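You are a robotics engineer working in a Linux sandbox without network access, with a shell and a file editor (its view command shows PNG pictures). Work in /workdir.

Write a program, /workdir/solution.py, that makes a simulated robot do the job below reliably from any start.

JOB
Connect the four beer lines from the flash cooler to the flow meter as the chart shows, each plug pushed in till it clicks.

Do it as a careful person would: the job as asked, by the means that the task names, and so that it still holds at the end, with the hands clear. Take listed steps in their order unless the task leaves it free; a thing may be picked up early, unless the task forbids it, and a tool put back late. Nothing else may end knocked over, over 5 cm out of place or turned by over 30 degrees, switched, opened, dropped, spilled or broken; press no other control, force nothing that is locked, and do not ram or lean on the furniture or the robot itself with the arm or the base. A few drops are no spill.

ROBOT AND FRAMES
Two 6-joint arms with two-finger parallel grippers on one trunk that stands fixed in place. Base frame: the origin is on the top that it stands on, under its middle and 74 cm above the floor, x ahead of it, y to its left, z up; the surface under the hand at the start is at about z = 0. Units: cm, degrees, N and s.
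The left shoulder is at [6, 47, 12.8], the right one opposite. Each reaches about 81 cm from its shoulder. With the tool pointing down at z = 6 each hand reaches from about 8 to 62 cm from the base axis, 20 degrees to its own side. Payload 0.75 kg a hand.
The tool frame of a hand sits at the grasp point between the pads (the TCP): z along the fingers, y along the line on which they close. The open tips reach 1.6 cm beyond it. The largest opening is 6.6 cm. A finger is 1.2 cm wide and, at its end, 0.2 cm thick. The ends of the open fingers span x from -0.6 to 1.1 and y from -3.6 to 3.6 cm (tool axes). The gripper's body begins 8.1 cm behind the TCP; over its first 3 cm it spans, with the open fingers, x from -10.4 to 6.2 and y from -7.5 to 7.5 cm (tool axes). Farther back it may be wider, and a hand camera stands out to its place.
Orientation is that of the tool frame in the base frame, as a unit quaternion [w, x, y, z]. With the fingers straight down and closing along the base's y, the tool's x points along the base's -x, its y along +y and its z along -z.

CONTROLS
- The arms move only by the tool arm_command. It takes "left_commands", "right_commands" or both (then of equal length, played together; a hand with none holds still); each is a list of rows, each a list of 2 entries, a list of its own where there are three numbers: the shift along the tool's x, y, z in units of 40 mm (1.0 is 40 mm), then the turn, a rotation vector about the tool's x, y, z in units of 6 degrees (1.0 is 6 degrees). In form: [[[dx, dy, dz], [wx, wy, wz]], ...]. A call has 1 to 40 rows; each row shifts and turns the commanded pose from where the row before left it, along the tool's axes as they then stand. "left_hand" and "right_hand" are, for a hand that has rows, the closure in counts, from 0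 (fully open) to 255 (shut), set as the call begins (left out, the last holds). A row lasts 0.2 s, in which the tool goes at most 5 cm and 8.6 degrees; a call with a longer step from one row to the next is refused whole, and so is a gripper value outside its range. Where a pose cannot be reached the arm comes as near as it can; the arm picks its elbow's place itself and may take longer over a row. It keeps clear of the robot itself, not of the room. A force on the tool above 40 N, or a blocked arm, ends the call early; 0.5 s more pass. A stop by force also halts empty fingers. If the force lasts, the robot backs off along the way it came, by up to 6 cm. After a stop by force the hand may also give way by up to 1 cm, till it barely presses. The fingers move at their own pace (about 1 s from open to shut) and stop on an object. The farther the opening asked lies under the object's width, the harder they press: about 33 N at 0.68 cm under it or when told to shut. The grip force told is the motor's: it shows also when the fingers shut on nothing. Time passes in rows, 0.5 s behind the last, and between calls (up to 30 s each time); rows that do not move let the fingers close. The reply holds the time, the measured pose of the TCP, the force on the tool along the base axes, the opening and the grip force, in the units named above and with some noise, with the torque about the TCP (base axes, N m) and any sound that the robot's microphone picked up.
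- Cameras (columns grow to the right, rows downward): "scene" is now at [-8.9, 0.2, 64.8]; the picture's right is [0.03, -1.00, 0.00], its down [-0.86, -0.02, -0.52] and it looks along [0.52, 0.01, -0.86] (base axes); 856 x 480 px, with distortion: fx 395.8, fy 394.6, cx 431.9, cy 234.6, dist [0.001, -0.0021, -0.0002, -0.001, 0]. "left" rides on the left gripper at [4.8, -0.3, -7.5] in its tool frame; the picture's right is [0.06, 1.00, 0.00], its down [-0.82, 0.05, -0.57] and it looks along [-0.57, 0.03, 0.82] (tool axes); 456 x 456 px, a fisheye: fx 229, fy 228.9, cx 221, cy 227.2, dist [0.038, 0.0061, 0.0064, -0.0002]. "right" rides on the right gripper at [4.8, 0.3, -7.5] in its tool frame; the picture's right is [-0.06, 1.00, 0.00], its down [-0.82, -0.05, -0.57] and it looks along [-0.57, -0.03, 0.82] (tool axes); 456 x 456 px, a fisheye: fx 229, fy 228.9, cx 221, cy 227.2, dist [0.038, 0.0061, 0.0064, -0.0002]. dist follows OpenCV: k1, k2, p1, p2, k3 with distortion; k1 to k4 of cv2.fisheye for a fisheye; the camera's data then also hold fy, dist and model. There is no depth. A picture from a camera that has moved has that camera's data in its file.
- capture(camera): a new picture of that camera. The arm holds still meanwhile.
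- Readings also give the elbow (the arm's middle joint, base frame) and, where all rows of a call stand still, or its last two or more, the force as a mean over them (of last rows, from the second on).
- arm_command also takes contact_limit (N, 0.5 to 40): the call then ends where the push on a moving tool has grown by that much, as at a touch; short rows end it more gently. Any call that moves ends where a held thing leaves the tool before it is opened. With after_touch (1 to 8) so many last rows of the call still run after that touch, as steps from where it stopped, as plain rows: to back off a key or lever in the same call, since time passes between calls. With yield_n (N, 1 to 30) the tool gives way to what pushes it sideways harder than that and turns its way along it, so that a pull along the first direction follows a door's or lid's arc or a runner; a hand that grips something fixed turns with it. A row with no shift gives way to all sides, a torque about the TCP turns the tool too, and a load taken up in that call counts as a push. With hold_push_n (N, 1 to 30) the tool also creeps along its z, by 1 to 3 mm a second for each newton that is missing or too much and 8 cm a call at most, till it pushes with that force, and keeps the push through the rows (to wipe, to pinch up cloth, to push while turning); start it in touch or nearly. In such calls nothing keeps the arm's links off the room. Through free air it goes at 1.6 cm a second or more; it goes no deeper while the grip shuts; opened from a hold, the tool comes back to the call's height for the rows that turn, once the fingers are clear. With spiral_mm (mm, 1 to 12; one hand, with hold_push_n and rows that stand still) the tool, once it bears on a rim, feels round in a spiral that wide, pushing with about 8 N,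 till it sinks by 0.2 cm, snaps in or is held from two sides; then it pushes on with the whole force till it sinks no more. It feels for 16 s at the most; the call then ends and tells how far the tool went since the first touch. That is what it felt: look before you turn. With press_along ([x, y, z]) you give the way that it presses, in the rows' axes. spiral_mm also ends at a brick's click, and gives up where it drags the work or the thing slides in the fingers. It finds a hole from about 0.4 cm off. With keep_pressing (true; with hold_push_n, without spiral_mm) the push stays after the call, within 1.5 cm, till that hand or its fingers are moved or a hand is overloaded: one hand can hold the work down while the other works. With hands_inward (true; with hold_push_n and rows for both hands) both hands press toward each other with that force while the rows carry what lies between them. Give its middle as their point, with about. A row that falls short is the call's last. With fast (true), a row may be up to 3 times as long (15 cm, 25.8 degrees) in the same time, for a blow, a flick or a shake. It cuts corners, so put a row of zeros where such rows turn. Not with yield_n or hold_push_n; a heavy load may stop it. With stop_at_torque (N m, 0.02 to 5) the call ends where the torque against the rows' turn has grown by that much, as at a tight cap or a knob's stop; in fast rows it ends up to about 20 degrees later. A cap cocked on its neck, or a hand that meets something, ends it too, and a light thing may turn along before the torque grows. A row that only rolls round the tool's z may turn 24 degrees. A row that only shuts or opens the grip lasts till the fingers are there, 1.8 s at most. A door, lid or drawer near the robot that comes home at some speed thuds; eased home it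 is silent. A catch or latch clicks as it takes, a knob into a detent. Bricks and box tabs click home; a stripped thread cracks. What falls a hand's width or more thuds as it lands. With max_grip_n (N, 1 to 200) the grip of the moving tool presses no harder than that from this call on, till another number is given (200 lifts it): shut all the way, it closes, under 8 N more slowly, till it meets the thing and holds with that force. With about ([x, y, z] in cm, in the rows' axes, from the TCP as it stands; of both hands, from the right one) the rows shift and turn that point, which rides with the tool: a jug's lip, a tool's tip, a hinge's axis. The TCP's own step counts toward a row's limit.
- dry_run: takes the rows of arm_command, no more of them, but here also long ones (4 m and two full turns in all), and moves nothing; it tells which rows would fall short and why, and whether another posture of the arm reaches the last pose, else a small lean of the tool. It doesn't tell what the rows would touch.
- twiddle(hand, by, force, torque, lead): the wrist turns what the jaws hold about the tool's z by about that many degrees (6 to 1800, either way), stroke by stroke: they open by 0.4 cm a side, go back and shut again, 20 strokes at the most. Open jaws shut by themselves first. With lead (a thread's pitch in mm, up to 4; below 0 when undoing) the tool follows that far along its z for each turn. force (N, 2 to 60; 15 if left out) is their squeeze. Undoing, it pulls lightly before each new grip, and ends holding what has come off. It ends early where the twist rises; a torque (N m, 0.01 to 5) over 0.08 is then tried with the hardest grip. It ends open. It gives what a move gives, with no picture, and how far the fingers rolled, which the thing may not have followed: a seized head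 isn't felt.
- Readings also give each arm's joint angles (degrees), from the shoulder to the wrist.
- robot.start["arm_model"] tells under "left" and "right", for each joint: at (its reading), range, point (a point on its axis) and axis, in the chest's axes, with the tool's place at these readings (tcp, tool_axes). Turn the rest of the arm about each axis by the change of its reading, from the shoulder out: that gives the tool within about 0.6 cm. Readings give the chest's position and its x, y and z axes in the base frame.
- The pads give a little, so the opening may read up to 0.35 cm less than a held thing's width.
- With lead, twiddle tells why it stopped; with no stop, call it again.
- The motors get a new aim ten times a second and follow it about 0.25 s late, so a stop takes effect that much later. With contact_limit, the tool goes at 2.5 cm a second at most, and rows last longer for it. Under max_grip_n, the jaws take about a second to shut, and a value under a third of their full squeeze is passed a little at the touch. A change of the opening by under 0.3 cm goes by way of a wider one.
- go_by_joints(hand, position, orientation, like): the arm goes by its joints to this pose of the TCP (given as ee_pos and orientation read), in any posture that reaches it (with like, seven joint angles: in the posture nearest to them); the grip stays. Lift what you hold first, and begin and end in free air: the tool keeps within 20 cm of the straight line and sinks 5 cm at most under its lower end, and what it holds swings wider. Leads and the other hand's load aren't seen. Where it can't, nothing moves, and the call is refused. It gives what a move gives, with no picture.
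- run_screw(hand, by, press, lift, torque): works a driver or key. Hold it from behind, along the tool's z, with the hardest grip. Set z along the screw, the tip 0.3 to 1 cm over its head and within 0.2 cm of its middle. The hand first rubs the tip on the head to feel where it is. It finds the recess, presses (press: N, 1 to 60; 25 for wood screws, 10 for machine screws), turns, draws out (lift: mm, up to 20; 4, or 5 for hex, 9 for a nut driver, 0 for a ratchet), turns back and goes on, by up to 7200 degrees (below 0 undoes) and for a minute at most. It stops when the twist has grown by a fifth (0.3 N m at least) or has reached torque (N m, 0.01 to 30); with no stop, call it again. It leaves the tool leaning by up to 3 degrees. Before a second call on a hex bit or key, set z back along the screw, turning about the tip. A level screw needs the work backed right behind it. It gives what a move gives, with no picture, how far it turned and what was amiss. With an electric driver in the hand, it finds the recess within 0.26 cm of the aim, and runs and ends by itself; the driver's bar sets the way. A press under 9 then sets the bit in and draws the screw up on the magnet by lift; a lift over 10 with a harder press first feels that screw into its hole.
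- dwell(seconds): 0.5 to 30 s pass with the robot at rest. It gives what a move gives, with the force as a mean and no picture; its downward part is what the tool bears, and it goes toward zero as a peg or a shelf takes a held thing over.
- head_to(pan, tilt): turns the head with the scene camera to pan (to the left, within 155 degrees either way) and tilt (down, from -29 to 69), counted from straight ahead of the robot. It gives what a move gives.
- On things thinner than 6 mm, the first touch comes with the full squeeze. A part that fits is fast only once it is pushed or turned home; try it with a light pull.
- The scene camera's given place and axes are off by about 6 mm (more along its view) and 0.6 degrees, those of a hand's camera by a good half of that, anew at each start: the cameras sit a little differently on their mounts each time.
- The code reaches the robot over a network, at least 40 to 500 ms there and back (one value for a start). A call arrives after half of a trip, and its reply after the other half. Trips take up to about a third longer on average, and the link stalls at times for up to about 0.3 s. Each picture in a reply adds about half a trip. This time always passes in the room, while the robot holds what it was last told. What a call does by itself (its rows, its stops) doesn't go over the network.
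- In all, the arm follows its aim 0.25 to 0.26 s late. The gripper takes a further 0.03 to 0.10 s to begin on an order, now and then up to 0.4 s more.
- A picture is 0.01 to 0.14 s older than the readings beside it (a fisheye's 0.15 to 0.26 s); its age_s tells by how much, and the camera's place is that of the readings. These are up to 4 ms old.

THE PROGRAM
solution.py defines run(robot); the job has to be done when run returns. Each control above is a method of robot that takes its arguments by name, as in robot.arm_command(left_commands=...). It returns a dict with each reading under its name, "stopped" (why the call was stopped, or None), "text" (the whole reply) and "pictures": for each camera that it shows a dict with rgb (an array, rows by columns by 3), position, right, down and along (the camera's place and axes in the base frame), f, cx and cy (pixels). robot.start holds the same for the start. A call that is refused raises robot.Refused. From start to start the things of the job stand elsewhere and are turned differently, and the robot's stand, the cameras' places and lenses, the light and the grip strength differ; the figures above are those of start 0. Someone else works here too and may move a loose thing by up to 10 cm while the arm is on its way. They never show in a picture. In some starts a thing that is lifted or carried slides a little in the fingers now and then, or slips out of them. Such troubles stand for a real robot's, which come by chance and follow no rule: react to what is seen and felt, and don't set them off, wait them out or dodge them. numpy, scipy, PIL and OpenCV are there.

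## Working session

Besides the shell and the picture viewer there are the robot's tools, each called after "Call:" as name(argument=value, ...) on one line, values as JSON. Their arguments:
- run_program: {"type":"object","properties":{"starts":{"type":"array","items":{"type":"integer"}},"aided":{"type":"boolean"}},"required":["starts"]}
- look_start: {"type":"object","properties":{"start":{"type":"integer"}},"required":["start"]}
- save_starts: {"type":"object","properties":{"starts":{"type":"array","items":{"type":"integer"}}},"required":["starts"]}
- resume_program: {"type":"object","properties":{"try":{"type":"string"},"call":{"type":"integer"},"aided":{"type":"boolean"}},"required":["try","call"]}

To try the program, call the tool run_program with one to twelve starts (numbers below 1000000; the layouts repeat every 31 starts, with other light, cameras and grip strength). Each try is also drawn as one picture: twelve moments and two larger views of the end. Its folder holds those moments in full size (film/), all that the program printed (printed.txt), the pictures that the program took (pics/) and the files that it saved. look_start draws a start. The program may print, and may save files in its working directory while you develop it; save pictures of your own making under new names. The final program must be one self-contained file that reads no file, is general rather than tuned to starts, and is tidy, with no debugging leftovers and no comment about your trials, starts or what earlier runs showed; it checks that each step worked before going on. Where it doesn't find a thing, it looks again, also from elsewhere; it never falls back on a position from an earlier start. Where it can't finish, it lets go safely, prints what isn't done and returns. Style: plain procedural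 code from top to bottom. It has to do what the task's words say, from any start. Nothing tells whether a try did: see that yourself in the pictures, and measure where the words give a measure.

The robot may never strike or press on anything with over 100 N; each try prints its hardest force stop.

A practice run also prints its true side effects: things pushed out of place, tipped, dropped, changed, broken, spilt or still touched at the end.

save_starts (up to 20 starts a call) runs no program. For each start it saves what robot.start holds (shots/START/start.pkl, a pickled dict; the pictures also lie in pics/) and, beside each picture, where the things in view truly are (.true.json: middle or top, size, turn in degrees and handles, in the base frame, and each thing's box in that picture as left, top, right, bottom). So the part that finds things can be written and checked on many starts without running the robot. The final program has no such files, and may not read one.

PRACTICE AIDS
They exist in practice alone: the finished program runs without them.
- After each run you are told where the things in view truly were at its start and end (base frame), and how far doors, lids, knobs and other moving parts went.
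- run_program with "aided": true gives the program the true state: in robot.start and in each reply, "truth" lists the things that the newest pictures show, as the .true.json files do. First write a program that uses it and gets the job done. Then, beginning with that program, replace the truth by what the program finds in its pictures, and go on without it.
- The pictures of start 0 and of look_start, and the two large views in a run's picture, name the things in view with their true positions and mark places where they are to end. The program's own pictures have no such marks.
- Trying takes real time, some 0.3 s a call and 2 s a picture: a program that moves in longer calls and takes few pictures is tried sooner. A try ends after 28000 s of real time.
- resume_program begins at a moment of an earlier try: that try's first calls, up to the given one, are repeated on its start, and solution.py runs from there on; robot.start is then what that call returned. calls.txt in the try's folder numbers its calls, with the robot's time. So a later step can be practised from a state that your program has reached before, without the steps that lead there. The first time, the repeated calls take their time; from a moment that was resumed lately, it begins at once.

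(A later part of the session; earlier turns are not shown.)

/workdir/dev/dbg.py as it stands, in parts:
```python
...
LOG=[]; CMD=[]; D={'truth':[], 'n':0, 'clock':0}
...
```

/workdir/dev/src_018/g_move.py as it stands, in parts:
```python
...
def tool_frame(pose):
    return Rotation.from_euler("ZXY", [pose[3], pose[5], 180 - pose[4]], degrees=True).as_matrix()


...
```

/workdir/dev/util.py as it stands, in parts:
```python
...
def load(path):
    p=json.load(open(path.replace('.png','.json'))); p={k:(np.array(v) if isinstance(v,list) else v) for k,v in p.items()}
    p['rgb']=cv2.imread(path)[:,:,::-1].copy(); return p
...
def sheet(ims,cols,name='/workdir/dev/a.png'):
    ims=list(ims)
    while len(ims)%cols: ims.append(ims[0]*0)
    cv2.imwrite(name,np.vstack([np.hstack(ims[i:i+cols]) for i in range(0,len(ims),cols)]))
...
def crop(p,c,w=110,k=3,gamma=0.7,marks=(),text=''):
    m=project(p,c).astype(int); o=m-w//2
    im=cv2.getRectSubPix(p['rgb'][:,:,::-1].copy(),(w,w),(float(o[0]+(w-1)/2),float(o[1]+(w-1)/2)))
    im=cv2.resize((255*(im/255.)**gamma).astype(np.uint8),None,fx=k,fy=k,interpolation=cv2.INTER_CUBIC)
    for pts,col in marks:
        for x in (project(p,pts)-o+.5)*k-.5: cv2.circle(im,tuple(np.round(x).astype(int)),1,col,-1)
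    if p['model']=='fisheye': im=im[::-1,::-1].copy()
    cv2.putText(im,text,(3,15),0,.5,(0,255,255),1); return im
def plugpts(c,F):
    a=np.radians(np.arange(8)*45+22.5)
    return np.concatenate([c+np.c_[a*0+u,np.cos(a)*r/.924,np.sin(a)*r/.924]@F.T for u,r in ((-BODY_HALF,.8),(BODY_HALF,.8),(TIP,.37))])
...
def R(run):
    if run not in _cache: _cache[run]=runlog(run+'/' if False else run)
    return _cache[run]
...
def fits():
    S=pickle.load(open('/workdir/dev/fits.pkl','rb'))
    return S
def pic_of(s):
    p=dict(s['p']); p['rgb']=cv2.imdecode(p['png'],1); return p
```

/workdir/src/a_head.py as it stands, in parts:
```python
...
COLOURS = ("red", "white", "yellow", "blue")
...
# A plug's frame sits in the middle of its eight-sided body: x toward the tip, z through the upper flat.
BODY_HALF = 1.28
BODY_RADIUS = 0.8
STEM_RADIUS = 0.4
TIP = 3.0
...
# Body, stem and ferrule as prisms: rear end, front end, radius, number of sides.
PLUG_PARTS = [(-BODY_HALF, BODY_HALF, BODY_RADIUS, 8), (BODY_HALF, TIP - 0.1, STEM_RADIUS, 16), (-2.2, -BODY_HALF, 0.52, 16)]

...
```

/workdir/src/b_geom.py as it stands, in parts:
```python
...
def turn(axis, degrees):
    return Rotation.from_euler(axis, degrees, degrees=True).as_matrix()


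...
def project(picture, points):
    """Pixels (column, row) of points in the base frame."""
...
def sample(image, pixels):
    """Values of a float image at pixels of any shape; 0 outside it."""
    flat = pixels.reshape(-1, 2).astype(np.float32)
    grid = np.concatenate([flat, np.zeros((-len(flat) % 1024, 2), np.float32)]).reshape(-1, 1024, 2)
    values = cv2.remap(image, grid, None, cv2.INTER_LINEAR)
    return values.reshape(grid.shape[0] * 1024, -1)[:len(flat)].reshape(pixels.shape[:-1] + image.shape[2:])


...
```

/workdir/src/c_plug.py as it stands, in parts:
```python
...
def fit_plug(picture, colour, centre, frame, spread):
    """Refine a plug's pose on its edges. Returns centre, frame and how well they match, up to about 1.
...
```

```bash
cd /workdir; sed -i 's/^BODY_HALF = 1.28/BODY_HALF = 1.3/; s/^STEM_RADIUS = 0.4/STEM_RADIUS = 0.38/; s/(BODY_HALF, TIP - 0.1, STEM_RADIUS, 16), (-2.2, -BODY_HALF, 0.52, 16)/(BODY_HALF, TIP - 0.17, STEM_RADIUS, 16), (-2.15, -BODY_HALF, 0.5, 16)/' src/a_head.py
cat > dev/t15.py <<'E'
exec(open('dev/util.py').read())
S=fits()
K=[k for k,s in S.items() if s['held'] and s['colour']=='white']
print(len(K)); ims=[]
for k in K:
    s=S[k]; p=pic_of(s); c,F=s['start'][:2]
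    r=fit_plug(p,s['colour'],c,F,[0.6,0.15,0.3,4,6,1.5])
    T=tool_frame(p['pose']); G=turn('ZX',[p['pose'][3],p['pose'][5]])
    print(k,'%.2f old %.2f'%(r[2],s['fit'][2]),G.T@(r[0]-p['pose'][:3]),'old',G.T@(s['fit'][0]-p['pose'][:3]),Rotation.from_matrix(G.T@r[1]).as_euler('ZYX',degrees=True).round(1),p['pose'][2:].round(0))
    ims.append(crop(p,r[0],110,2,0.9,[(plugpts(r[0],r[1]),(255,0,255))],'%s %d'%(k[0][-7:],k[1])))
sheet(ims[:42],7)
E
python3 dev/t15.py
```

```text
40
('018_start0', 308) 0.55 old 0.52 [ 0.28 -0.03 -1.44] old [ 0.33 -0.03 -1.47] [ 0.1 -5.2 -4.9] [  2. -88.  23.   9.]
('018_start0', 314) 0.53 old 0.47 [ 0.22 -0.01 -1.46] old [ 0.26 -0.01 -1.5 ] [ 0.  -3.8 -5.1] [ 5. -3. 22.  0.]
('018_start0', 319) 0.55 old 0.50 [ 0.18 -0.01 -1.43] old [ 0.26 -0.01 -1.49] [-0.  -3.2 -6.8] [ 5. -3. 22.  1.]
('018_start10', 395) 0.45 old 0.46 [ 1.56 -0.02 -0.95] old [ 1.48 -0.02 -1.12] [-0.7  6.7 -0.1] [ 2. 75. 45. -0.]
('018_start10', 401) 0.49 old 0.44 [ 1.67 -0.03 -0.96] old [ 2.01 -0.01 -1.18] [-0.6  7.2  0.4] [ 4.  4. 45. -0.]
('018_start10', 406) 0.48 old 0.46 [ 1.97 -0.   -1.02] old [ 1.37 -0.02 -1.12] [-0.   7.4 -1.3] [ 5.  4. 44. -0.]
('018_start12', 368) 0.55 old 0.51 [ 0.6   0.01 -1.45] old [ 0.65  0.02 -1.49] [ 0.6 -4.2 -5.4] [  2. -95.  22.  10.]
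('018_start12', 374) 0.55 old 0.50 [ 0.59  0.02 -1.5 ] old [ 0.66  0.02 -1.56] [ 0.2 -4.6 -5.6] [ 6.  2. 22.  1.]
('018_start12', 379) 0.58 old 0.55 [ 0.56  0.03 -1.49] old [ 0.65  0.02 -1.57] [ 0. -5. -5.] [ 5.  3. 22.  0.]
('018_start12', 435) 0.45 old 0.48 [ 1.3   0.04 -1.1 ] old [ 1.    0.07 -1.22] [0.1 7.9 1.2] [ 2. 55. 46. -9.]
('018_start12', 441) 0.36 old 0.49 [ 1.49  0.   -0.69] old [ 1.39  0.01 -0.61] [-0.9 -2.5  3.2] [ 5. -0. 45.  0.]
('018_start12', 446) 0.32 old 0.43 [ 1.41  0.05 -0.65] old [ 1.51  0.08 -0.65] [0.6 0.8 3.7] [ 6. -0. 45.  0.]
('018_start3', 350) 0.57 old 0.48 [ 0.46  0.03 -1.09] old [ 0.57  0.03 -1.19] [-0.2 -4.7 -0. ] [  2. -48.  22.  -0.]
('018_start3', 356) 0.53 old 0.45 [ 0.48  0.01 -1.11] old [ 0.55  0.01 -1.16] [-0.4 -4.7  0.2] [ 5.  1. 22.  1.]
('018_start3', 361) 0.57 old 0.53 [ 0.46  0.03 -1.13] old [ 0.5   0.03 -1.16] [-0.2 -4.4  0.8] [ 5.  2. 22.  0.]
('018_start3', 392) 0.43 old 0.45 [ 1.18 -0.07 -0.92] old [ 0.86 -0.08 -0.98] [-0.1 -6.1 -1.4] [ 2. 64. 45.  0.]
('018_start3', 398) 0.55 old 0.45 [ 1.02 -0.01 -1.  ] old [ 0.71 -0.01 -0.95] [  0.2 -11.5  -3.4] [ 5.  1. 45. -0.]
('018_start3', 403) 0.54 old 0.53 [ 0.76 -0.06 -0.97] old [ 0.79 -0.06 -0.97] [ -0.  -11.2  -3.6] [ 5.  1. 45. -0.]
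('018_start4', 355) 0.56 old 0.48 [ 0.55 -0.06 -1.45] old [ 0.68 -0.06 -1.58] [ 0.6 -2.9  3.8] [  2. -76.  22.  20.]
('018_start4', 361) 0.53 old 0.42 [ 0.56 -0.06 -1.54] old [ 0.58 -0.06 -1.56] [-0.  -3.3  3.7] [ 5. -1. 22. -0.]
('018_start4', 366) 0.59 old 0.54 [ 0.53 -0.04 -1.52] old [ 0.58 -0.04 -1.56] [-0.1 -2.4  4. ] [ 5. -1. 21. -1.]
('018_start4', 397) 0.51 old 0.52 [ 0.85 -0.08 -1.06] old [ 0.93 -0.08 -1.07] [ 0.7 -0.  -0.5] [ 2. 78. 46.  1.]
('018_start4', 403) 0.47 old 0.46 [ 0.92 -0.04 -1.07] old [ 0.65 -0.04 -1.11] [ 0.6  5.5 -0.4] [ 5. -3. 45. 12.]
('018_start4', 408) 0.48 old 0.47 [ 0.86 -0.05 -1.21] old [ 0.71 -0.05 -1.29] [ 0.7  4.2 -0.5] [ 5. -3. 45. 12.]
('018_start5', 308) 0.51 old 0.49 [ 0.42 -0.01 -1.5 ] old [ 0.41 -0.01 -1.53] [ 0.1 -4.7 -0.3] [  2. -81.  22.  20.]
('018_start5', 314) 0.48 old 0.44 [ 0.53 -0.01 -1.56] old [ 0.56 -0.01 -1.59] [ 0.  -5.1 -3. ] [ 6.  2. 22.  0.]
('018_start5', 319) 0.52 old 0.51 [ 0.59 -0.01 -1.64] old [ 0.58 -0.02 -1.63] [ 0.1 -5.2 -5.4] [ 6.  2. 22. -0.]
('018_start5', 376) 0.46 old 0.35 [ 1.1  -0.01 -1.32] old [ 0.97 -0.01 -1.48] [0.3 6.2 1.3] [  2. 106.  46.  10.]
('018_start5', 396) 0.39 old 0.37 [ 1.23  0.01 -1.45] old [ 0.87 -0.03 -1.55] [ 0.2  7.5 -2.4] [  2. 105.  46.  10.]
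('018_start5', 402) 0.47 old 0.38 [ 1.17  0.05 -1.5 ] old [ 0.35  0.02 -1.52] [ 1.   4.7 -7.7] [ 6. -2. 45. 11.]
('018_start5', 407) 0.45 old 0.34 [ 0.49 -0.01 -1.46] old [-0.1  -0.02 -1.44] [  1.4   1.9 -10.7] [ 6. -2. 44. 12.]
('018_start8', 325) 0.49 old 0.47 [ 0.06 -0.07 -1.36] old [ 0.18 -0.06 -1.51] [ 0.  -3.9 -1.7] [  2. -84.  22.  20.]
('018_start8', 331) 0.45 old 0.34 [ 0.15  0.01 -1.45] old [ 0.18  0.01 -1.47] [-0.3 -5.5 -4.3] [ 6.  0. 22.  0.]
('018_start8', 355) 0.56 old 0.50 [ 0.33 -0.01 -1.17] old [ 0.36 -0.01 -1.25] [-0.3 -5.2  0.3] [  2. -54.  23.  -0.]
('018_start8', 361) 0.49 old 0.37 [ 0.34 -0.   -1.17] old [ 0.37  0.01 -1.21] [-0.5 -5.1  0.7] [ 6. -0. 22.  1.]
('018_start8', 366) 0.51 old 0.45 [ 0.31 -0.02 -1.15] old [ 0.26 -0.02 -1.19] [-0.5 -4.5  1.9] [ 5.  0. 22.  0.]
('018_start8', 397) 0.53 old 0.49 [ 1.21 -0.19 -1.47] old [ 1.18 -0.19 -1.47] [0.5 0.4 1.8] [  2. 112.  45. -10.]
('018_start8', 403) 0.45 old 0.39 [ 1.49 -0.07 -1.47] old [ 0.34 -0.05 -1.5 ] [-0.2  5.6  2.7] [ 6.  2. 45.  0.]
('018_start8', 408) 0.52 old 0.36 [ 1.13 -0.05 -1.52] old [ 0.56 -0.05 -1.59] [-0.2  0.1 -0.3] [ 5.  2. 44.  1.]
('018_start8', 431) 0.52 old 0.47 [ 1.2  -0.06 -1.52] old [ 1.   -0.06 -1.57] [-0.4 -0.5 -2.5] [ 6.  2. 45.  0.]
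```

View /workdir/dev/a.png

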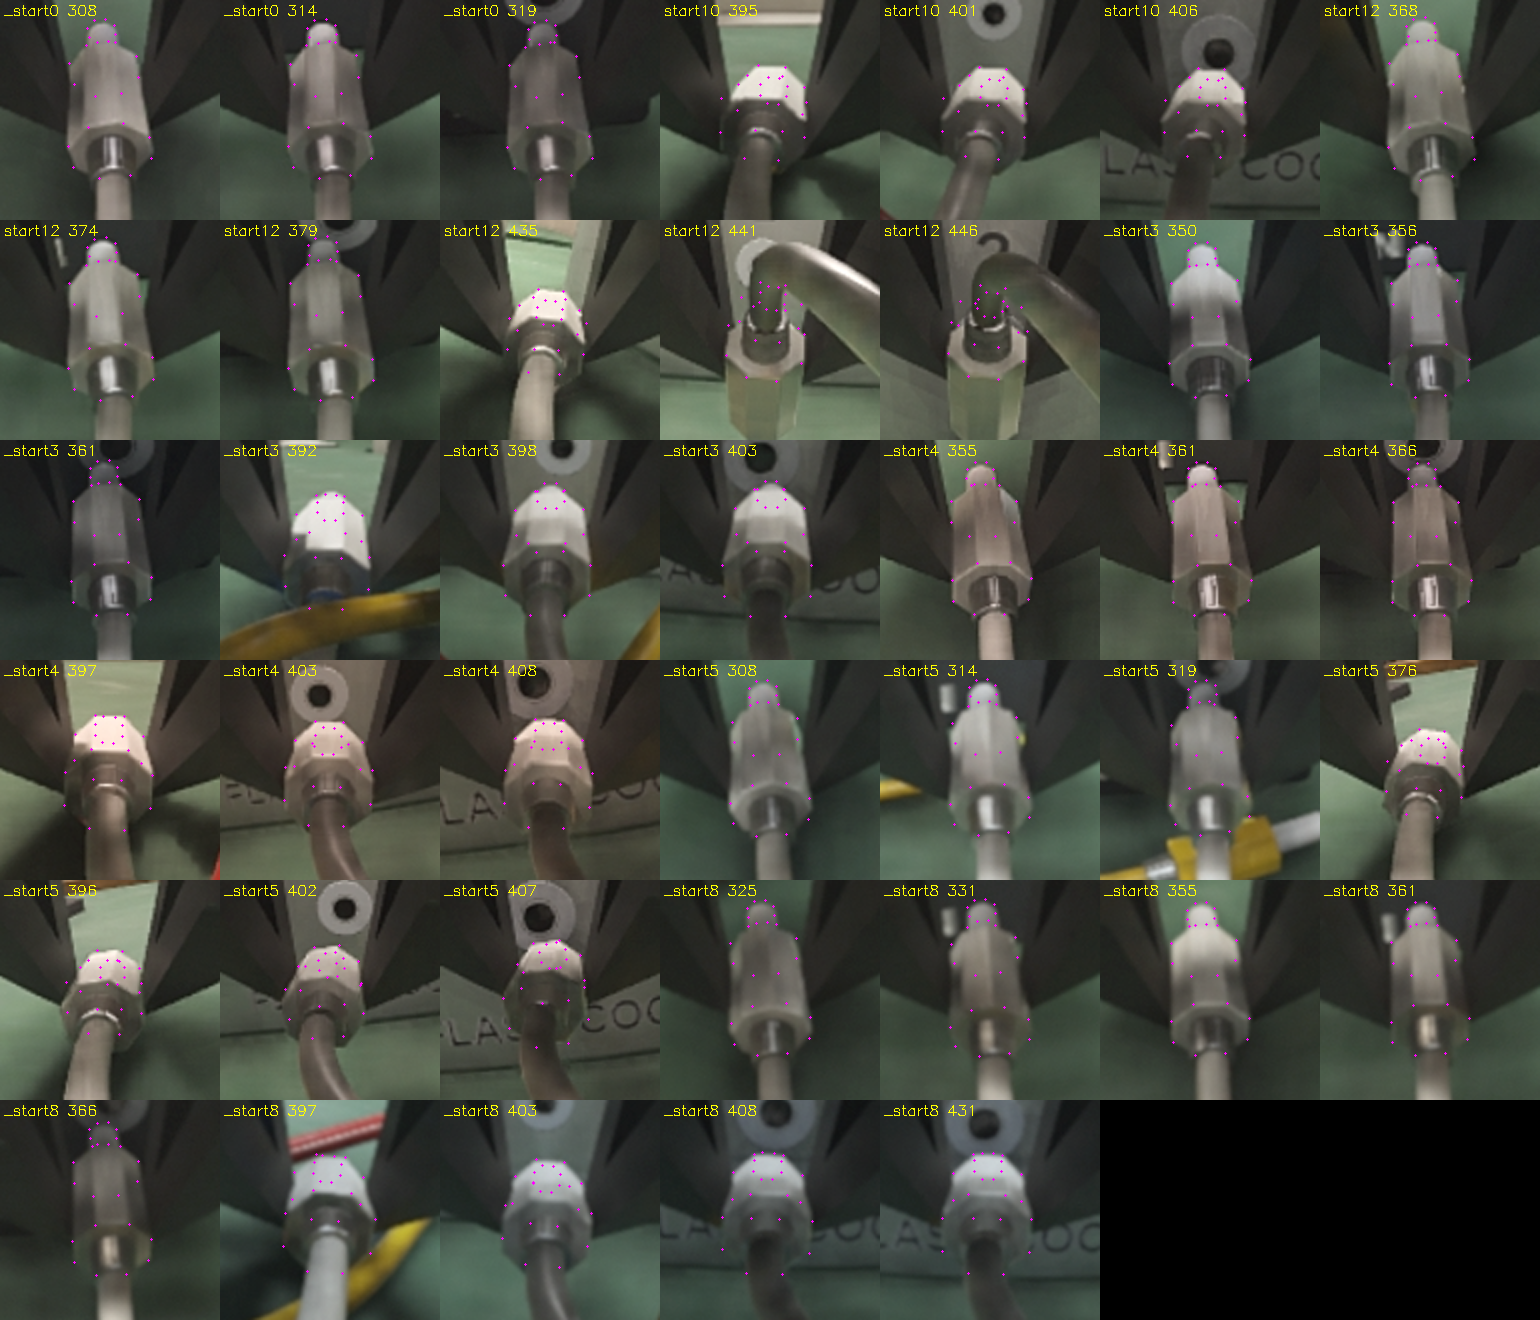

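```bash
cd /workdir; cat > dev/t15.py <<'E'
exec(open('dev/util.py').read())
S=fits()
K=[k for k,s in S.items() if not s['held']]
print(len(K)); out=[]
for k in K:
    s=S[k]; p=pic_of(s); c,F=s['start'][:2]
    r=fit_plug(p,s['colour'],c,F,[0.8,0.6,0.6,8,4,10])
    out.append((k,s,p,r))
q=np.array([o[3][2] for o in out]); d=np.array([(o[3][0]-o[1]['fit'][0])@o[3][1] for o in out])
for col in COLOURS:
    i=np.array([o[1]['colour']==col for o in out]); print(col,i.sum(),np.percentile(q[i],[0,5,25,50,75]),d[i].mean(0),d[i].std(0))
ims=[]
for j in list(np.argsort(q)[:14])+list(np.argsort(-np.linalg.norm(d,axis=1))[:14]):
    k,s,p,r=out[j]; print(k,s['colour'],'%.2f old %.2f'%(r[2],s['fit'][2]),r[0],d[j],Rotation.from_matrix(r[1]).as_euler('ZYX',degrees=True).round(1),p['pose'][2:].round(0))
    ims.append(crop(p,r[0],110,2,0.9,[(plugpts(r[0],r[1]),(255,0,255))],'%s %d'%(k[0][-7:],k[1])))
sheet(ims,7)
E
time python3 dev/t15.py; cat dev/t8.py
```

```text
229
red 33 [0.6  0.62 0.65 0.66 0.67] [-0.03 -0.    0.1 ] [0.13 0.02 0.15]
white 96 [0.47 0.52 0.61 0.63 0.64] [-0.07 -0.    0.17] [0.13 0.02 0.11]
yellow 65 [0.27 0.56 0.63 0.65 0.67] [-0.03 -0.01  0.09] [0.12 0.04 0.23]
blue 35 [0.59 0.6  0.62 0.63 0.64] [ 0.01 -0.    0.05] [0.15 0.02 0.16]
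('018_start5', 431) yellow 0.27 old 0.26 [37.31 30.9   0.58] [-0.26  0.1  -0.43] [-170.8    1.    -2. ] [   9. -150.   22.   -0.]
('018_start5', 422) yellow 0.29 old 0.26 [37.11 30.87  0.39] [ 0.21  0.14 -1.33] [-170.9    0.9   -2.2] [   9. -150.   25.   -0.]
('018_start3', 383) white 0.47 old 0.54 [38.52 28.19  0.96] [0.83 0.01 0.1 ] [63.4  3.9 -0.1] [ 5. 64. 45. -0.]
('018_start8', 388) white 0.48 old 0.46 [32.65 28.09  0.62] [ 0.1  -0.01 -0.02] [111.2   6.2  -3.7] [  5. 113.  45. -10.]
('018_start0', 351) white 0.50 old 0.54 [32.11 34.18  0.44] [-0.08  0.03  0.16] [98.8 -3.1  3. ] [  9.  90.  45. -10.]
('018_start5', 48) yellow 0.50 old 0.51 [48.29 -3.48  0.48] [-0.14 -0.03  0.09] [-84.7  -2.7   2. ] [  5. -84.  25.  30.]
('018_start8', 386) white 0.51 old 0.52 [32.77 28.04  0.88] [-0.23 -0.    0.28] [113.4  -3.2  -3.3] [  9. 110.  45. -10.]
('018_start0', 364) white 0.52 old 0.54 [32.42 33.71  0.58] [-0.29  0.04  0.31] [98.4 -3.5  3.6] [ 5. 99. 25.  0.]
('018_start0', 340) white 0.52 old 0.55 [32.11 34.12  0.49] [-0.18  0.02  0.25] [98.9 -4.5  2.2] [  9.  90.  45. -10.]
('018_start12', 401) white 0.55 old 0.51 [46.79 30.1   0.33] [-0.03  0.    0.01] [65.9 -2.7  0.7] [  5.  65.  46. -15.]
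('018_start5', 30) yellow 0.55 old 0.63 [47.33 -3.56  0.67] [ 0.07  0.01 -0.03] [-87.8  -2.7   3.6] [  5. -86.  26.  38.]
('018_start5', 367) white 0.56 old 0.56 [26.43 30.93  0.78] [ 0.03 -0.01 -0.01] [105.1  -4.4  11.4] [  5. 106.  45.  10.]
('018_start12', 426) white 0.56 old 0.57 [48.03 29.38  0.45] [-0.03 -0.01  0.02] [55.7 -1.8  1.2] [  5.  55.  45. -10.]
('018_start5', 365) white 0.56 old 0.61 [26.69 30.93  0.94] [-0.03 -0.02  0.05] [106.3  -3.9   2.9] [  9. 110.  45.  10.]
('018_start5', 422) yellow 0.29 old 0.26 [37.11 30.87  0.39] [ 0.21  0.14 -1.33] [-170.9    0.9   -2.2] [   9. -150.   25.   -0.]
('018_start3', 383) white 0.47 old 0.54 [38.52 28.19  0.96] [0.83 0.01 0.1 ] [63.4  3.9 -0.1] [ 5. 64. 45. -0.]
('018_start12', 154) blue 0.66 old 0.60 [29.14 34.92  0.33] [ 0.43 -0.01 -0.32] [92.4 -3.7  0. ] [ 9. 90. 45.  0.]
('018_start3', 297) red 0.66 old 0.63 [25.75 36.28  0.8 ] [ 0.4  -0.03 -0.34] [90.2 -6.  -1. ] [ 9. 90. 45. -0.]
('018_start5', 431) yellow 0.27 old 0.26 [37.31 30.9   0.58] [-0.26  0.1  -0.43] [-170.8    1.    -2. ] [   9. -150.   22.   -0.]
('018_start0', 519) white 0.65 old 0.70 [23.43 37.98  0.54] [-0.2   0.01  0.44] [71.6 -2.4  3.5] [ 9. 70. 25.  0.]
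('018_start8', 71) yellow 0.67 old 0.79 [42.94 49.09  1.01] [-0.08  0.03  0.46] [88.5 -3.5 -2.6] [  9.  80.   5. -10.]
('018_start0', 493) white 0.65 old 0.71 [17.12 37.51  0.84] [-0.18 -0.04  0.43] [88.4 -4.2  3.3] [ 9. 90. 25.  0.]
('018_start12', 312) red 0.69 old 0.65 [23.39 35.68  0.33] [ 0.37 -0.04 -0.27] [86.6 -3.8  1. ] [ 9. 81. 45. -0.]
('018_start0', 297) white 0.65 old 0.67 [ 37.58 -22.97   0.9 ] [-0.19 -0.01  0.39] [-87.7  -4.6  -1. ] [  9. -90.  22.  10.]
('018_start12', 70) yellow 0.67 old 0.61 [36.33 39.16  0.34] [ 0.32 -0.04 -0.28] [76.4 -3.3 -0.7] [ 9. 70. 45. -0.]
('018_start0', 364) white 0.52 old 0.54 [32.42 33.71  0.58] [-0.29  0.04  0.31] [98.4 -3.5  3.6] [ 5. 99. 25.  0.]
('018_start0', 388) white 0.64 old 0.69 [29.35 37.75  0.51] [-0.17 -0.01  0.38] [78.7 -3.1  2.5] [ 9. 80. 25. -0.]
('018_start0', 467) white 0.66 old 0.71 [20.29 38.85  0.75] [-0.16 -0.02  0.39] [98.4 -3.4  5.8] [  9. 100.  25.  -0.]
exec(open('dev/util.py').read())
for i in map(int,sys.argv[1:]):
    s=pickle.load(open(f'shots/{i}/start.pkl','rb')); p=s['pictures']['scene']; t=time.time()
    rig=make_rig(type('R',(),{'start':s})); rows=rows_in_scene(p)
    if rows is None or abs(rows['cooler'][1]-rows['meter'][1]-30)>2: print(i,'no rows'); continue
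    rig['rows']=rows
    true=np.array([46.5 if rows['meter'][0]<49.5 else 51.5, round((rows['meter'][1]+2.5)/5)*5-2.5,5])
    for h in HANDS:
        q=rig[h]['joints']
        for x in between(rig[h]['pose'],PARK[h],5,10): q=inverse(rig[h]['chain'],q,x)
        rig[h]['parked']=q; rig[h]['offset']=true-rows['meter']
        rig[h]['rows']={k:(v+rig[h]['offset'],np.eye(3)) for k,v in rows.items() if (h,k)!=('right','cooler')}
    m=colour_masks(p); out=''; rig['scene']=p; rig['masks']=m
    for col in COLOURS:
        f=sorted(find_plugs(p,m,col,np.array([20,15]),48)[:2],key=lambda f:f[1][1])
        for name,(sc,c,y) in zip(('meter','cooler'),f):
            pl=plan_plugging(rig,(col,name),c,y) or plan_moving(rig,(col,name),c,y)
            r=c-rows[name]
            if pl is None: out+=' NONE(%s %s %.1f,%.1f,%d)'%(col,name,r[0],r[1],y)
            elif not pl['direct']: out+=' MOVE(%s %.1f,%d,%d %s%d/%d/%d:%.0f)'%(name[0],r[0],r[1],y,pl['hand'][0],pl['down'][-1][3]-y,*pl['down'][-1][4:],pl['score'])
            else: out+=' %s%d/%d/%d:%.0f'%(pl['hand'][0],pl['down'][-1][4],pl['down'][-1][5],pl['across'][-1][5],pl['score'])
        out+=' |'
    print(i,true[:2],out,round(time.time()-t),flush=True)
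real	1m12.802s
user	1m10.101s
sys	0m2.667s
```

View /workdir/dev/a.png

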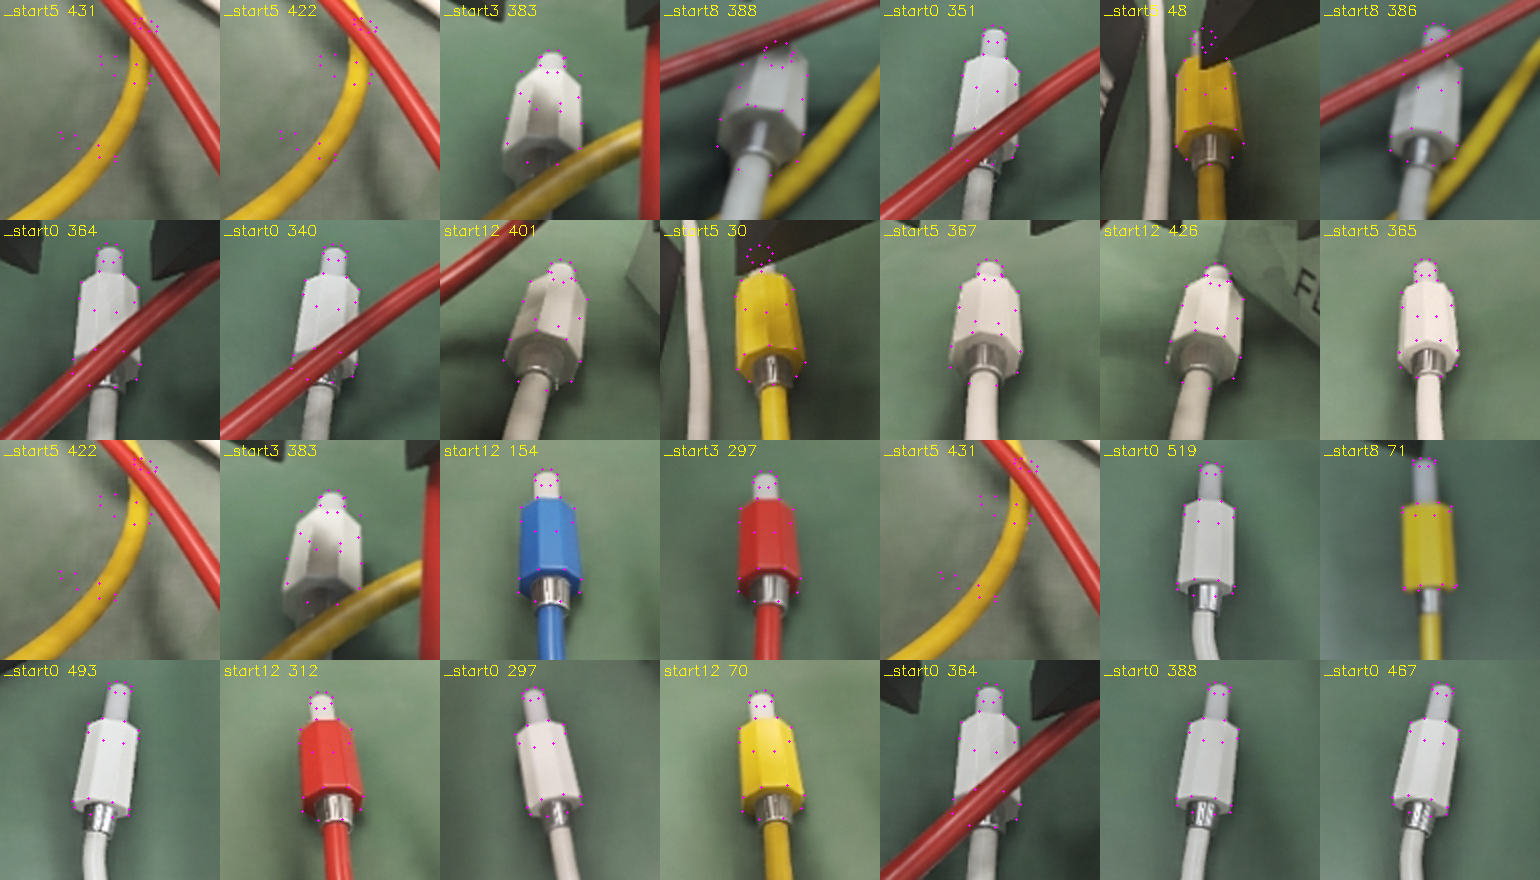

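```bash
cd /workdir; (python3 dev/t8.py $(seq 0 15) > dev/t8a.txt 2>&1 &) ; (python3 dev/t8.py $(seq 16 30) > dev/t8b.txt 2>&1 &); python3 dev/sum.py 018 | cut -c1-170; cat dev/t11.py
```

```text
## 018_start0
25 yel mL  (41,-4) -90/22/20 in click
68 yel cL  (42,51) 70/45/-20 in click
112 blu mR  (27,-14) -90/22/0 in click
154 blu cL  (24,45) 90/45/0 in click
198 red mL  (21,-3) -90/22/0 in @235['stopped in row 6 (left hand): the arm was blocked; the commanded pos @236['stopped in row 18 (left hand): the arm was blocked; the c
251 red cL  (33,50) 70/45/0 in click
294 whi mR  (38,-24) -90/22/10 in click
337 whi cL  (34,35) 90/45/-10 pickFAILED w 2.55 FAILED
348 whi cL  (34,35) 90/45/-10 pickFAILED w 2.55 FAILED
359 whi cL MOVE (34,35) 90/25/0
385 whi cL MOVE (31,39) 80/25/0
413 whi cL MOVE (28,41) 90/25/0
439 whi cL MOVE (25,42) 100/25/0
464 whi cL MOVE (22,41) 100/25/0
490 whi cL MOVE (19,39) 90/25/0
516 whi cL MOVE (25,40) 70/25/0
541 whi cL MOVE (22,41) 90/25/0
567 whi cL MOVE (19,39) 80/25/0 @574['left hand out of reach, approached as far as the arm can: ro']
## 018_start3
25 yel mR  (46,-11) -80/22/20 pickFAILED w 1.53 FAILED
45 yel mR  (46,-11) -80/22/20 in click
87 yel cL  (40,44) 100/45/0 in click
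131 blu mR  (48,-24) -80/22/20 enterFAIL FAILED
168 blu mR  (36,-11) -10/22/0 in click
210 blu cL  (37,32) 90/45/0 in click
252 red mR  (26,-21) -90/22/0 in click
294 red cL  (24,36) 90/45/0 in click
336 whi mR  (43,-23) -50/22/0 in click
378 whi cL  (38,27) 60/45/0 in @416['stopped in row 3 (left hand): the force on the tool passed its limit noclick click
## 018_start4
25 yel mL MOVE (47,-6) -90/25/38 pickFAILED w 0.03 FAILED
43 yel mL MOVE (48,-6) -80/25/30
68 yel mL  (36,-7) -70/33/0 in click
110 yel cL  (46,48) 80/45/-20 in click
153 blu mR  (32,-16) -80/33/0 in click
195 blu cL  (26,41) 90/45/0 in click
238 red mL  (23,-6) -100/22/0 miss in click
288 red cL  (36,49) 70/45/0 in noclick click
341 whi mR  (48,-17) -70/22/20 in click
383 whi cL  (37,38) 80/45/0 in click
## 018_start5
25 yel mL MOVE (48,-4) -90/25/38 pickFAILED w 0.03 FAILED
43 yel mL MOVE (48,-4) -80/25/30 pickFAILED w 0.01 FAILED
62 yel cL  (42,54) 90/45/-10 in click
104 blu mL  (37,-5) -90/45/0 in @141['stopped in row 6 (left hand): the arm was blocked; the commanded pos @142['stopped in row 18 (left hand): the arm was blocked; the c
158 blu cL  (37,48) 90/45/0 in click
201 red mR  (24,-14) -90/22/0 miss in click
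251 red cL  (21,42) 90/45/0 in click
294 whi mR  (54,-20) -80/22/20 in click
336 whi cL MOVE (33,24) -30/5/0
362 whi cL  (26,30) 110/45/10 pickFAILED w 1.49 FAILED
382 whi cL  (26,30) 110/45/10 enterFAIL FAILED
419 yel mL MOVE (34,28) -150/25/0 pickFAILED w 2.59 FAILED
428 yel mL  (34,28) -150/22/0 pickFAILED w 2.60 FAILED
437 whi cL MOVE (35,39) 60/25/0
463 whi cL MOVE (28,40) 80/25/0
489 whi cL MOVE (32,40) 80/25/0
515 whi cL MOVE (35,40) 70/25/0
541 whi cL MOVE (38,43) 80/25/0
## 018_start8
25 yel mL  (38,-5) -90/22/20 in click
68 yel cL MOVE (43,50) 80/5/-10
94 yel cL  (24,49) 110/45/0 in click
139 blu mL  (26,-4) -100/33/0 in click
182 blu cL  (34,43) 70/45/0 in click
225 red mL  (19,-11) -100/22/0 in click
267 red cL  (31,45) 70/45/0 in click
311 whi mR  (48,-26) -80/22/20 enterFAIL FAILED
341 whi mR  (27,-17) -60/22/0 in click
383 whi cL  (33,28) 110/45/-10 miss miss miss in click
## 018_start10
 moveFAIL@16
24 yel mR MOVE (49,-24) 100/5/-10
50 yel mR  (38,-18) -60/22/0 in click
92 yel cL  (47,30) 80/45/-20 pickFAILED w 1.59 FAILED
112 yel cL  (47,31) 70/45/-20 in click
155 blu mR  (31,-11) -90/22/10 in click
197 blu cL  (36,39) 70/45/0 in click
240 red mR  (16,-28) -100/22/-10 in click
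285 red cL  (26,30) 60/45/0 in noclick click
337 whi mL MOVE (49,26) -80/25/30 pickFAILED w 2.57 FAILED
346 whi mL MOVE (49,26) -80/25/30 pickFAILED w 2.57 FAILED
355 whi cL MOVE (47,39) -80/45/0
381 whi cL  (38,39) 70/45/0 in click
425 whi mR MOVE (49,-14) -60/25/30
451 whi mR MOVE (38,-16) -60/25/0
477 whi mR MOVE (32,-17) -70/25/0
503 whi mR MOVE (26,-18) -100/5/0
529 whi mR MOVE (29,-19) -80/25/0
557 whi mR MOVE (32,-19) -70/25/0
## 018_start12
25 yel mR  (36,-20) -80/33/0 in click
67 yel cL  (36,40) 70/45/0 in click
109 blu mR  (32,-22) -80/22/0 in click
151 blu cL  (29,35) 90/45/0 in click
197 red mR  (23,-22) -90/22/0 miss miss miss miss miss miss miss in click
309 red cL  (23,36) 80/45/0 in click
354 whi mR  (40,-16) -100/22/10 in click
396 whi cL  (47,30) 60/45/-10 @409['stopped in row 2 (left hand): the held thing left the tool; the comm pickFAILED w 0.00 FAILED
415  None
418  None
421 whi cL  (48,29) 60/45/-10 enterFAIL FAILED
460 whi cL MOVE (36,33) 50/25/0
486 whi cL MOVE (31,36) 80/25/0
512 whi cL MOVE (34,35) 70/25/0
538 whi cL MOVE (38,35) 70/25/0
564 whi cL MOVE (31,35) 70/25/0
590 whi cL MOVE (34,35) 70/25/0
616 whi cL MOVE (38,35) 70/25/0
## 018_start20
25 yel mR  (41,-14) -80/22/20 pickFAILED w 1.54 FAILED
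45 yel mR  (41,-14) -80/22/20 pickFAILED w 1.58 FAILED
65 yel cL  (-2,7) -160/45/0 @69['left hand out of reach, approached as far as the arm can: ro'] @71['left hand out of reach, approached as far as the arm can: ro'] @72['l
82 yel cL  (-2,7) -160/45/0 @86['left hand out of reach, approached as far as the arm can: ro'] @88['left hand out of reach, approached as far as the arm can: ro'] @90['l
102 blu mL  (37,-8) -80/33/10 in click
144 blu cL  (33,42) 70/45/0 in click
186 red mL  (17,-6) -100/22/0 in click
229 red cL  (25,46) 80/45/0 in click
274 whi mR MOVE (44,-7) 110/25/-38 pickFAILED w 2.59 FAILED
285 whi mR MOVE (44,-7) 110/25/-38 pickFAILED w 2.61 FAILED
296 yel mR MOVE (41,-13) -80/25/20
322 whi cL  (40,50) 90/45/-20 pickFAILED w 2.54 FAILED
331 whi cL  (40,50) 90/45/-20 pickFAILED w 2.55 FAILED
340 yel mR MOVE (34,-12) -90/5/0
366 yel mR MOVE (28,-12) -100/5/0
392 yel mR MOVE (31,-12) -90/5/0
418 yel mR MOVE (34,-12) -80/5/0
444 yel mR MOVE (28,-12) -100/5/0
exec(open('dev/util.py').read())
LOG,CMD,rig,P=runlog(sys.argv[1])
a,b=int(sys.argv[2]),int(sys.argv[3])
for c in CMD:
    if a<=c['n']<=b: print(c['n'],c['rows'],'pose',c['pose'],'aim-pose',c['aim']-c['pose'],'F',c['F'],'w',c['w'],'S' if c['stopped'] else '')
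```

```bash
cd /workdir; sleep 200; cat dev/t8a.txt dev/t8b.txt | cut -c1-260
```

```text
0 [46.5 -2.5]  l22/0/0:13 l45/0/0:12 | r22/10/0:11 l45/0/0:12 | l22/20/0:4 MOVE(c -4.6,22,90 l0/5/0:13) | r22/0/0:13 l45/0/0:12 | 5
1 [51.5  7.5]  l22/0/0:13 l45/0/-24:11 | l22/20/-12:9 MOVE(c -2.0,18,80 l0/5/-20:7) | MOVE(m -7.4,-24,-90 r0/5/0:13) l45/-20/12:8 | l22/0/0:13 l45/0/0:12 | 8
2 [46.5 -2.5]  r22/-20/0:9 l45/0/0:10 | MOVE(m -2.6,-11,-80 r0/25/30:-1) l45/-10/0:10 | l22/10/0:9 l45/0/0:12 | r22/0/0:13 l45/10/0:10 | 8
3 no rows
4 [51.5  2.5]  l22/0/0:13 l45/0/12:12 | r22/20/0:4 MOVE(c -8.6,5,110 l0/5/-20:9) | l22/20/0:-3 l45/-20/0:-0 | r33/0/0:13 l45/0/0:12 | 5
5 [51.5  2.5]  l33/0/0:13 l45/0/12:12 | r22/20/0:2 MOVE(c -24.6,-10,170 l-180/25/0:10) | l22/20/0:2 l45/-10/0:10 | l33/0/0:13 l45/0/0:12 | 7
6 [46.5 -2.5]  r45/0/0:0 l45/0/0:12 | r22/20/0:-1 l45/-10/0:-2 | l22/20/0:9 l45/0/0:12 | r22/0/0:13 l45/0/0:12 | 4
7 [46.5  2.5]  l33/0/0:13 l45/0/12:12 | r22/20/0:-3 MOVE(c -4.6,7,90 l0/5/-30:6) | l22/20/0:6 MOVE(c -1.3,15,90 l-180/25/20:6) | l22/0/0:13 l45/-20/0:5 | 6
8 no rows
9 [51.5 -2.5]  r33/0/0:13 l45/10/12:10 | r22/10/0:11 l45/-10/0:9 | l33/10/0:11 l45/0/0:12 | r22/0/0:13 MOVE(c -6.5,6,110 l-180/45/10:7) | 6
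10 [51.5 -7.5]  r22/-10/0:11 l45/0/0:12 | NONE(white meter -0.8,-11.6,-90) MOVE(c -4.8,15,90 l-180/25/10:8) | MOVE(m -2.3,-17,-80 r0/5/20:9) MOVE(c -5.1,9,90 l0/5/-30:7) | r22/0/0:12 l45/0/0:12 | 15
11 [51.5  2.5]  l22/0/0:13 l45/0/12:12 | l22/20/-24:8 MOVE(c -3.0,18,80 l0/5/-20:8) | r45/10/24:5 l45/0/0:12 | l33/0/0:13 l45/0/0:12 | 6
12 no rows
13 no rows
14 [46.5 -2.5]  r22/0/0:13 l45/20/0:7 | r22/20/0:5 l45/-20/0:2 | l22/20/0:9 l45/0/0:12 | r22/0/0:13 l45/10/0:10 | 4
15 no rows
16 no rows
17 no rows
18 no rows
19 no rows
20 no rows
21 [46.5 -2.5]  r22/0/0:13 l45/10/0:9 | r22/20/0:-2 MOVE(c -4.5,11,90 l-180/45/10:7) | r22/0/12:11 l45/0/0:12 | l45/0/0:12 l45/-10/0:6 | 5
22 no rows
23 [46.5 -2.5]  r22/-10/0:11 l45/10/12:10 | r22/10/0:9 MOVE(c -4.2,9,80 l0/5/-30:3) | r22/0/12:11 l45/0/0:12 | r22/0/0:13 l45/0/0:12 | 5
24 [46.5 -2.5]  r22/-10/0:9 l45/10/12:10 | r22/0/0:13 l45/-10/0:10 | l22/10/0:10 l45/-10/0:10 | r22/0/0:13 l45/10/0:10 | 4
25 [46.5 -2.5]  r22/-20/0:3 l45/0/0:10 | l33/20/-24:5 MOVE(c -2.3,17,90 l-180/25/20:6) | r22/20/12:3 l45/-20/0:1 | r22/0/0:13 l45/0/0:12 | 5
26 no rows
27 [51.5 -7.5]  r22/0/0:13 l45/20/0:4 | MOVE(m -2.5,-4,-80 r0/25/30:-1) MOVE(c -2.5,22,90 l0/5/-10:11) | r22/20/12:9 l45/0/0:12 | r22/0/0:13 l45/10/0:10 | 8
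28 [46.5 -2.5]  r22/-10/0:10 l45/10/0:9 | r22/10/0:9 l45/-10/0:-4 | NONE(yellow meter -1.1,-4.5,-80) l45/-20/0:1 | r22/0/0:13 l45/0/0:12 | 11
29 [46.5  2.5]  l22/0/0:13 l45/0/12:12 | r22/20/0:-2 MOVE(c -5.8,19,90 l0/5/0:13) | l22/0/0:13 l45/0/0:12 | l22/0/0:13 l45/0/0:12 | 5
30 [51.5  2.5]  l22/0/0:13 l45/0/12:12 | r22/0/0:13 l45/-20/12:-5 | r45/10/24:5 l45/0/0:12 | l45/0/0:12 l45/0/0:12 | 5
```

```bash
cd /workdir; cat > dev/scenes.py <<'E'
exec(open('dev/util.py').read())
# scenes.py run:n ...   crops of the head camera's pictures (n = call number, or nearest later scene picture)
ims=[]
for a in sys.argv[1:]:
    run,n=a.split(':'); LOG,CMD,rig,P=R(run); ks=[k for k,p in P.items() if p['cam']=='scene']
    k=next((k for k in ks if k>=int(n)),ks[-1]); p=P[k]
    im=p['rgb'][20:480,130:760,::-1].copy(); im=(255*(im/255.)**0.8).astype(np.uint8)
    im=cv2.resize(im,None,fx=1.2,fy=1.2,interpolation=cv2.INTER_CUBIC); cv2.putText(im,'%s %d'%(run,k),(3,15),0,.6,(0,255,255),2); ims.append(im)
sheet(ims,2)
E
python3 dev/scenes.py 018_start10:0 018_start20:0 018_start5:400 018_start0:330
```

```text
(no output)
```

View /workdir/dev/a.png

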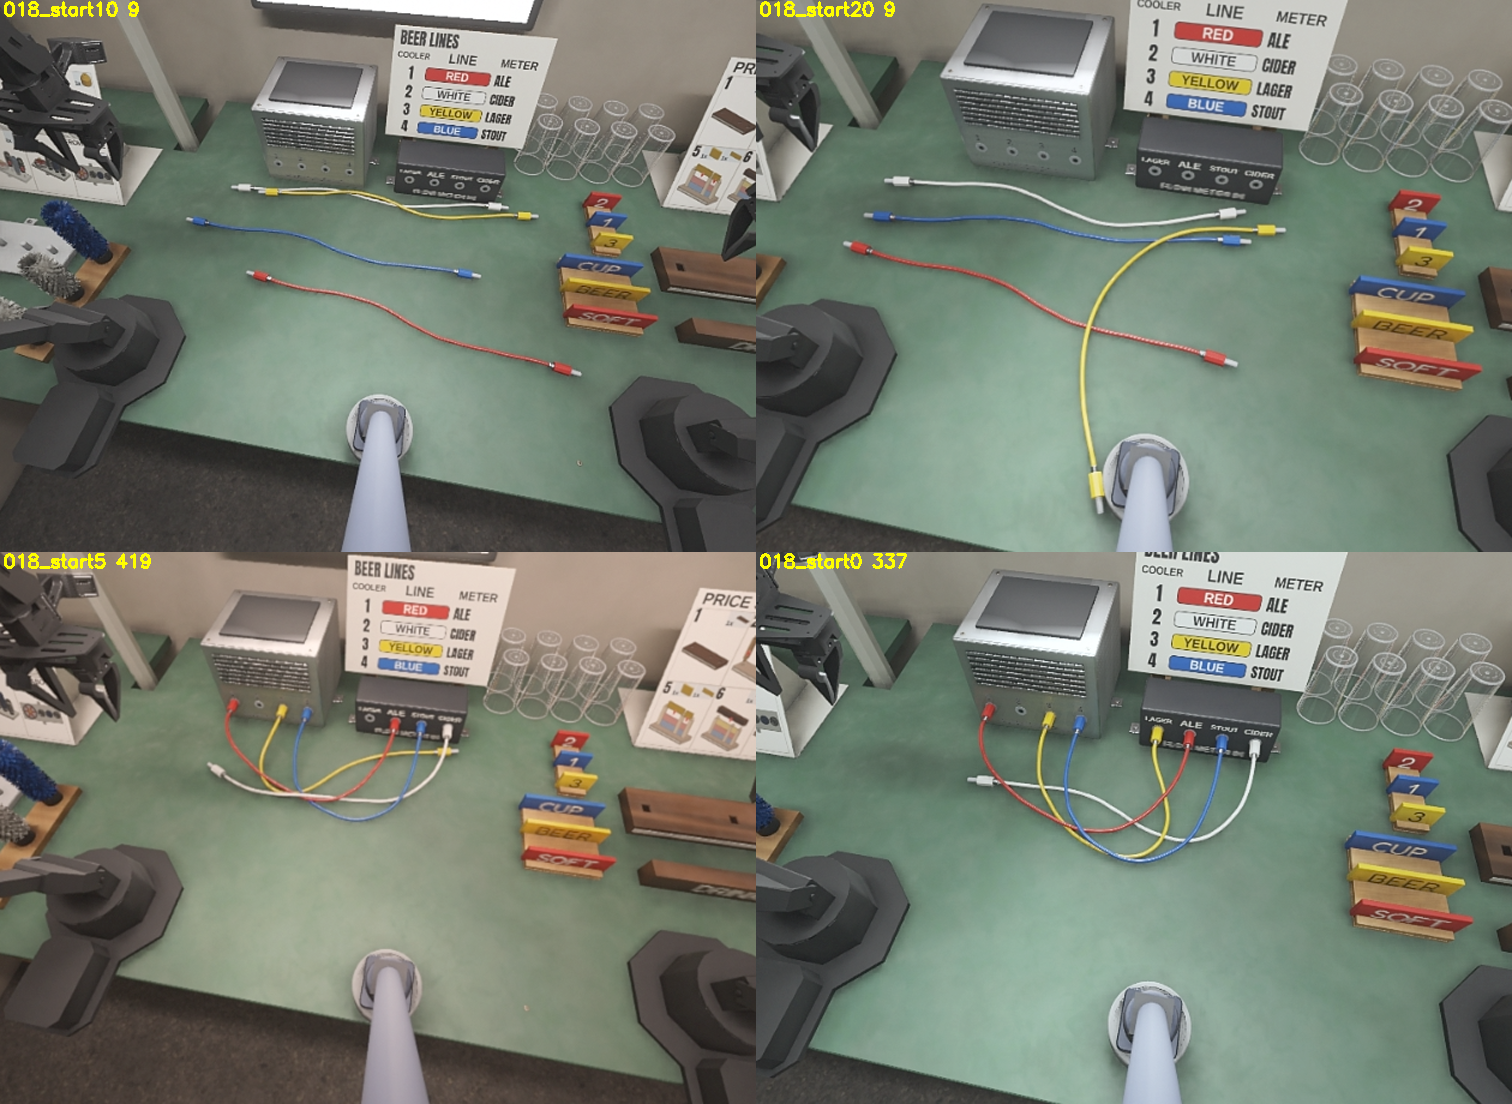

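```bash
cd /workdir; cat > dev/tops.py <<'E'
exec(open('dev/util.py').read())
ims=[]
for i in range(int(sys.argv[1]),int(sys.argv[2])):
    s=pickle.load(open(f'shots/{i}/start.pkl','rb')); p=s['pictures']['scene']
    k=4.0; xs=np.arange(62,-6,-1/k); ys=np.arange(66,-32,-1/k)
    g=np.stack(np.meshgrid(xs,ys,[0.5],indexing='ij'),-1)[:,:,0]
    im=sample(p['rgb'][:,:,::-1].astype(np.float32),project(p,g)); im=(255*(im/255.)**0.8).astype(np.uint8).copy()
    cv2.putText(im,str(i),(3,20),0,.7,(0,255,255),2); ims.append(im)
sheet(ims,4)
E
python3 dev/tops.py 0 16; cp dev/a.png dev/m0.png; python3 dev/tops.py 16 31; cp dev/a.png dev/m1.png
```

```text
(no output)
```

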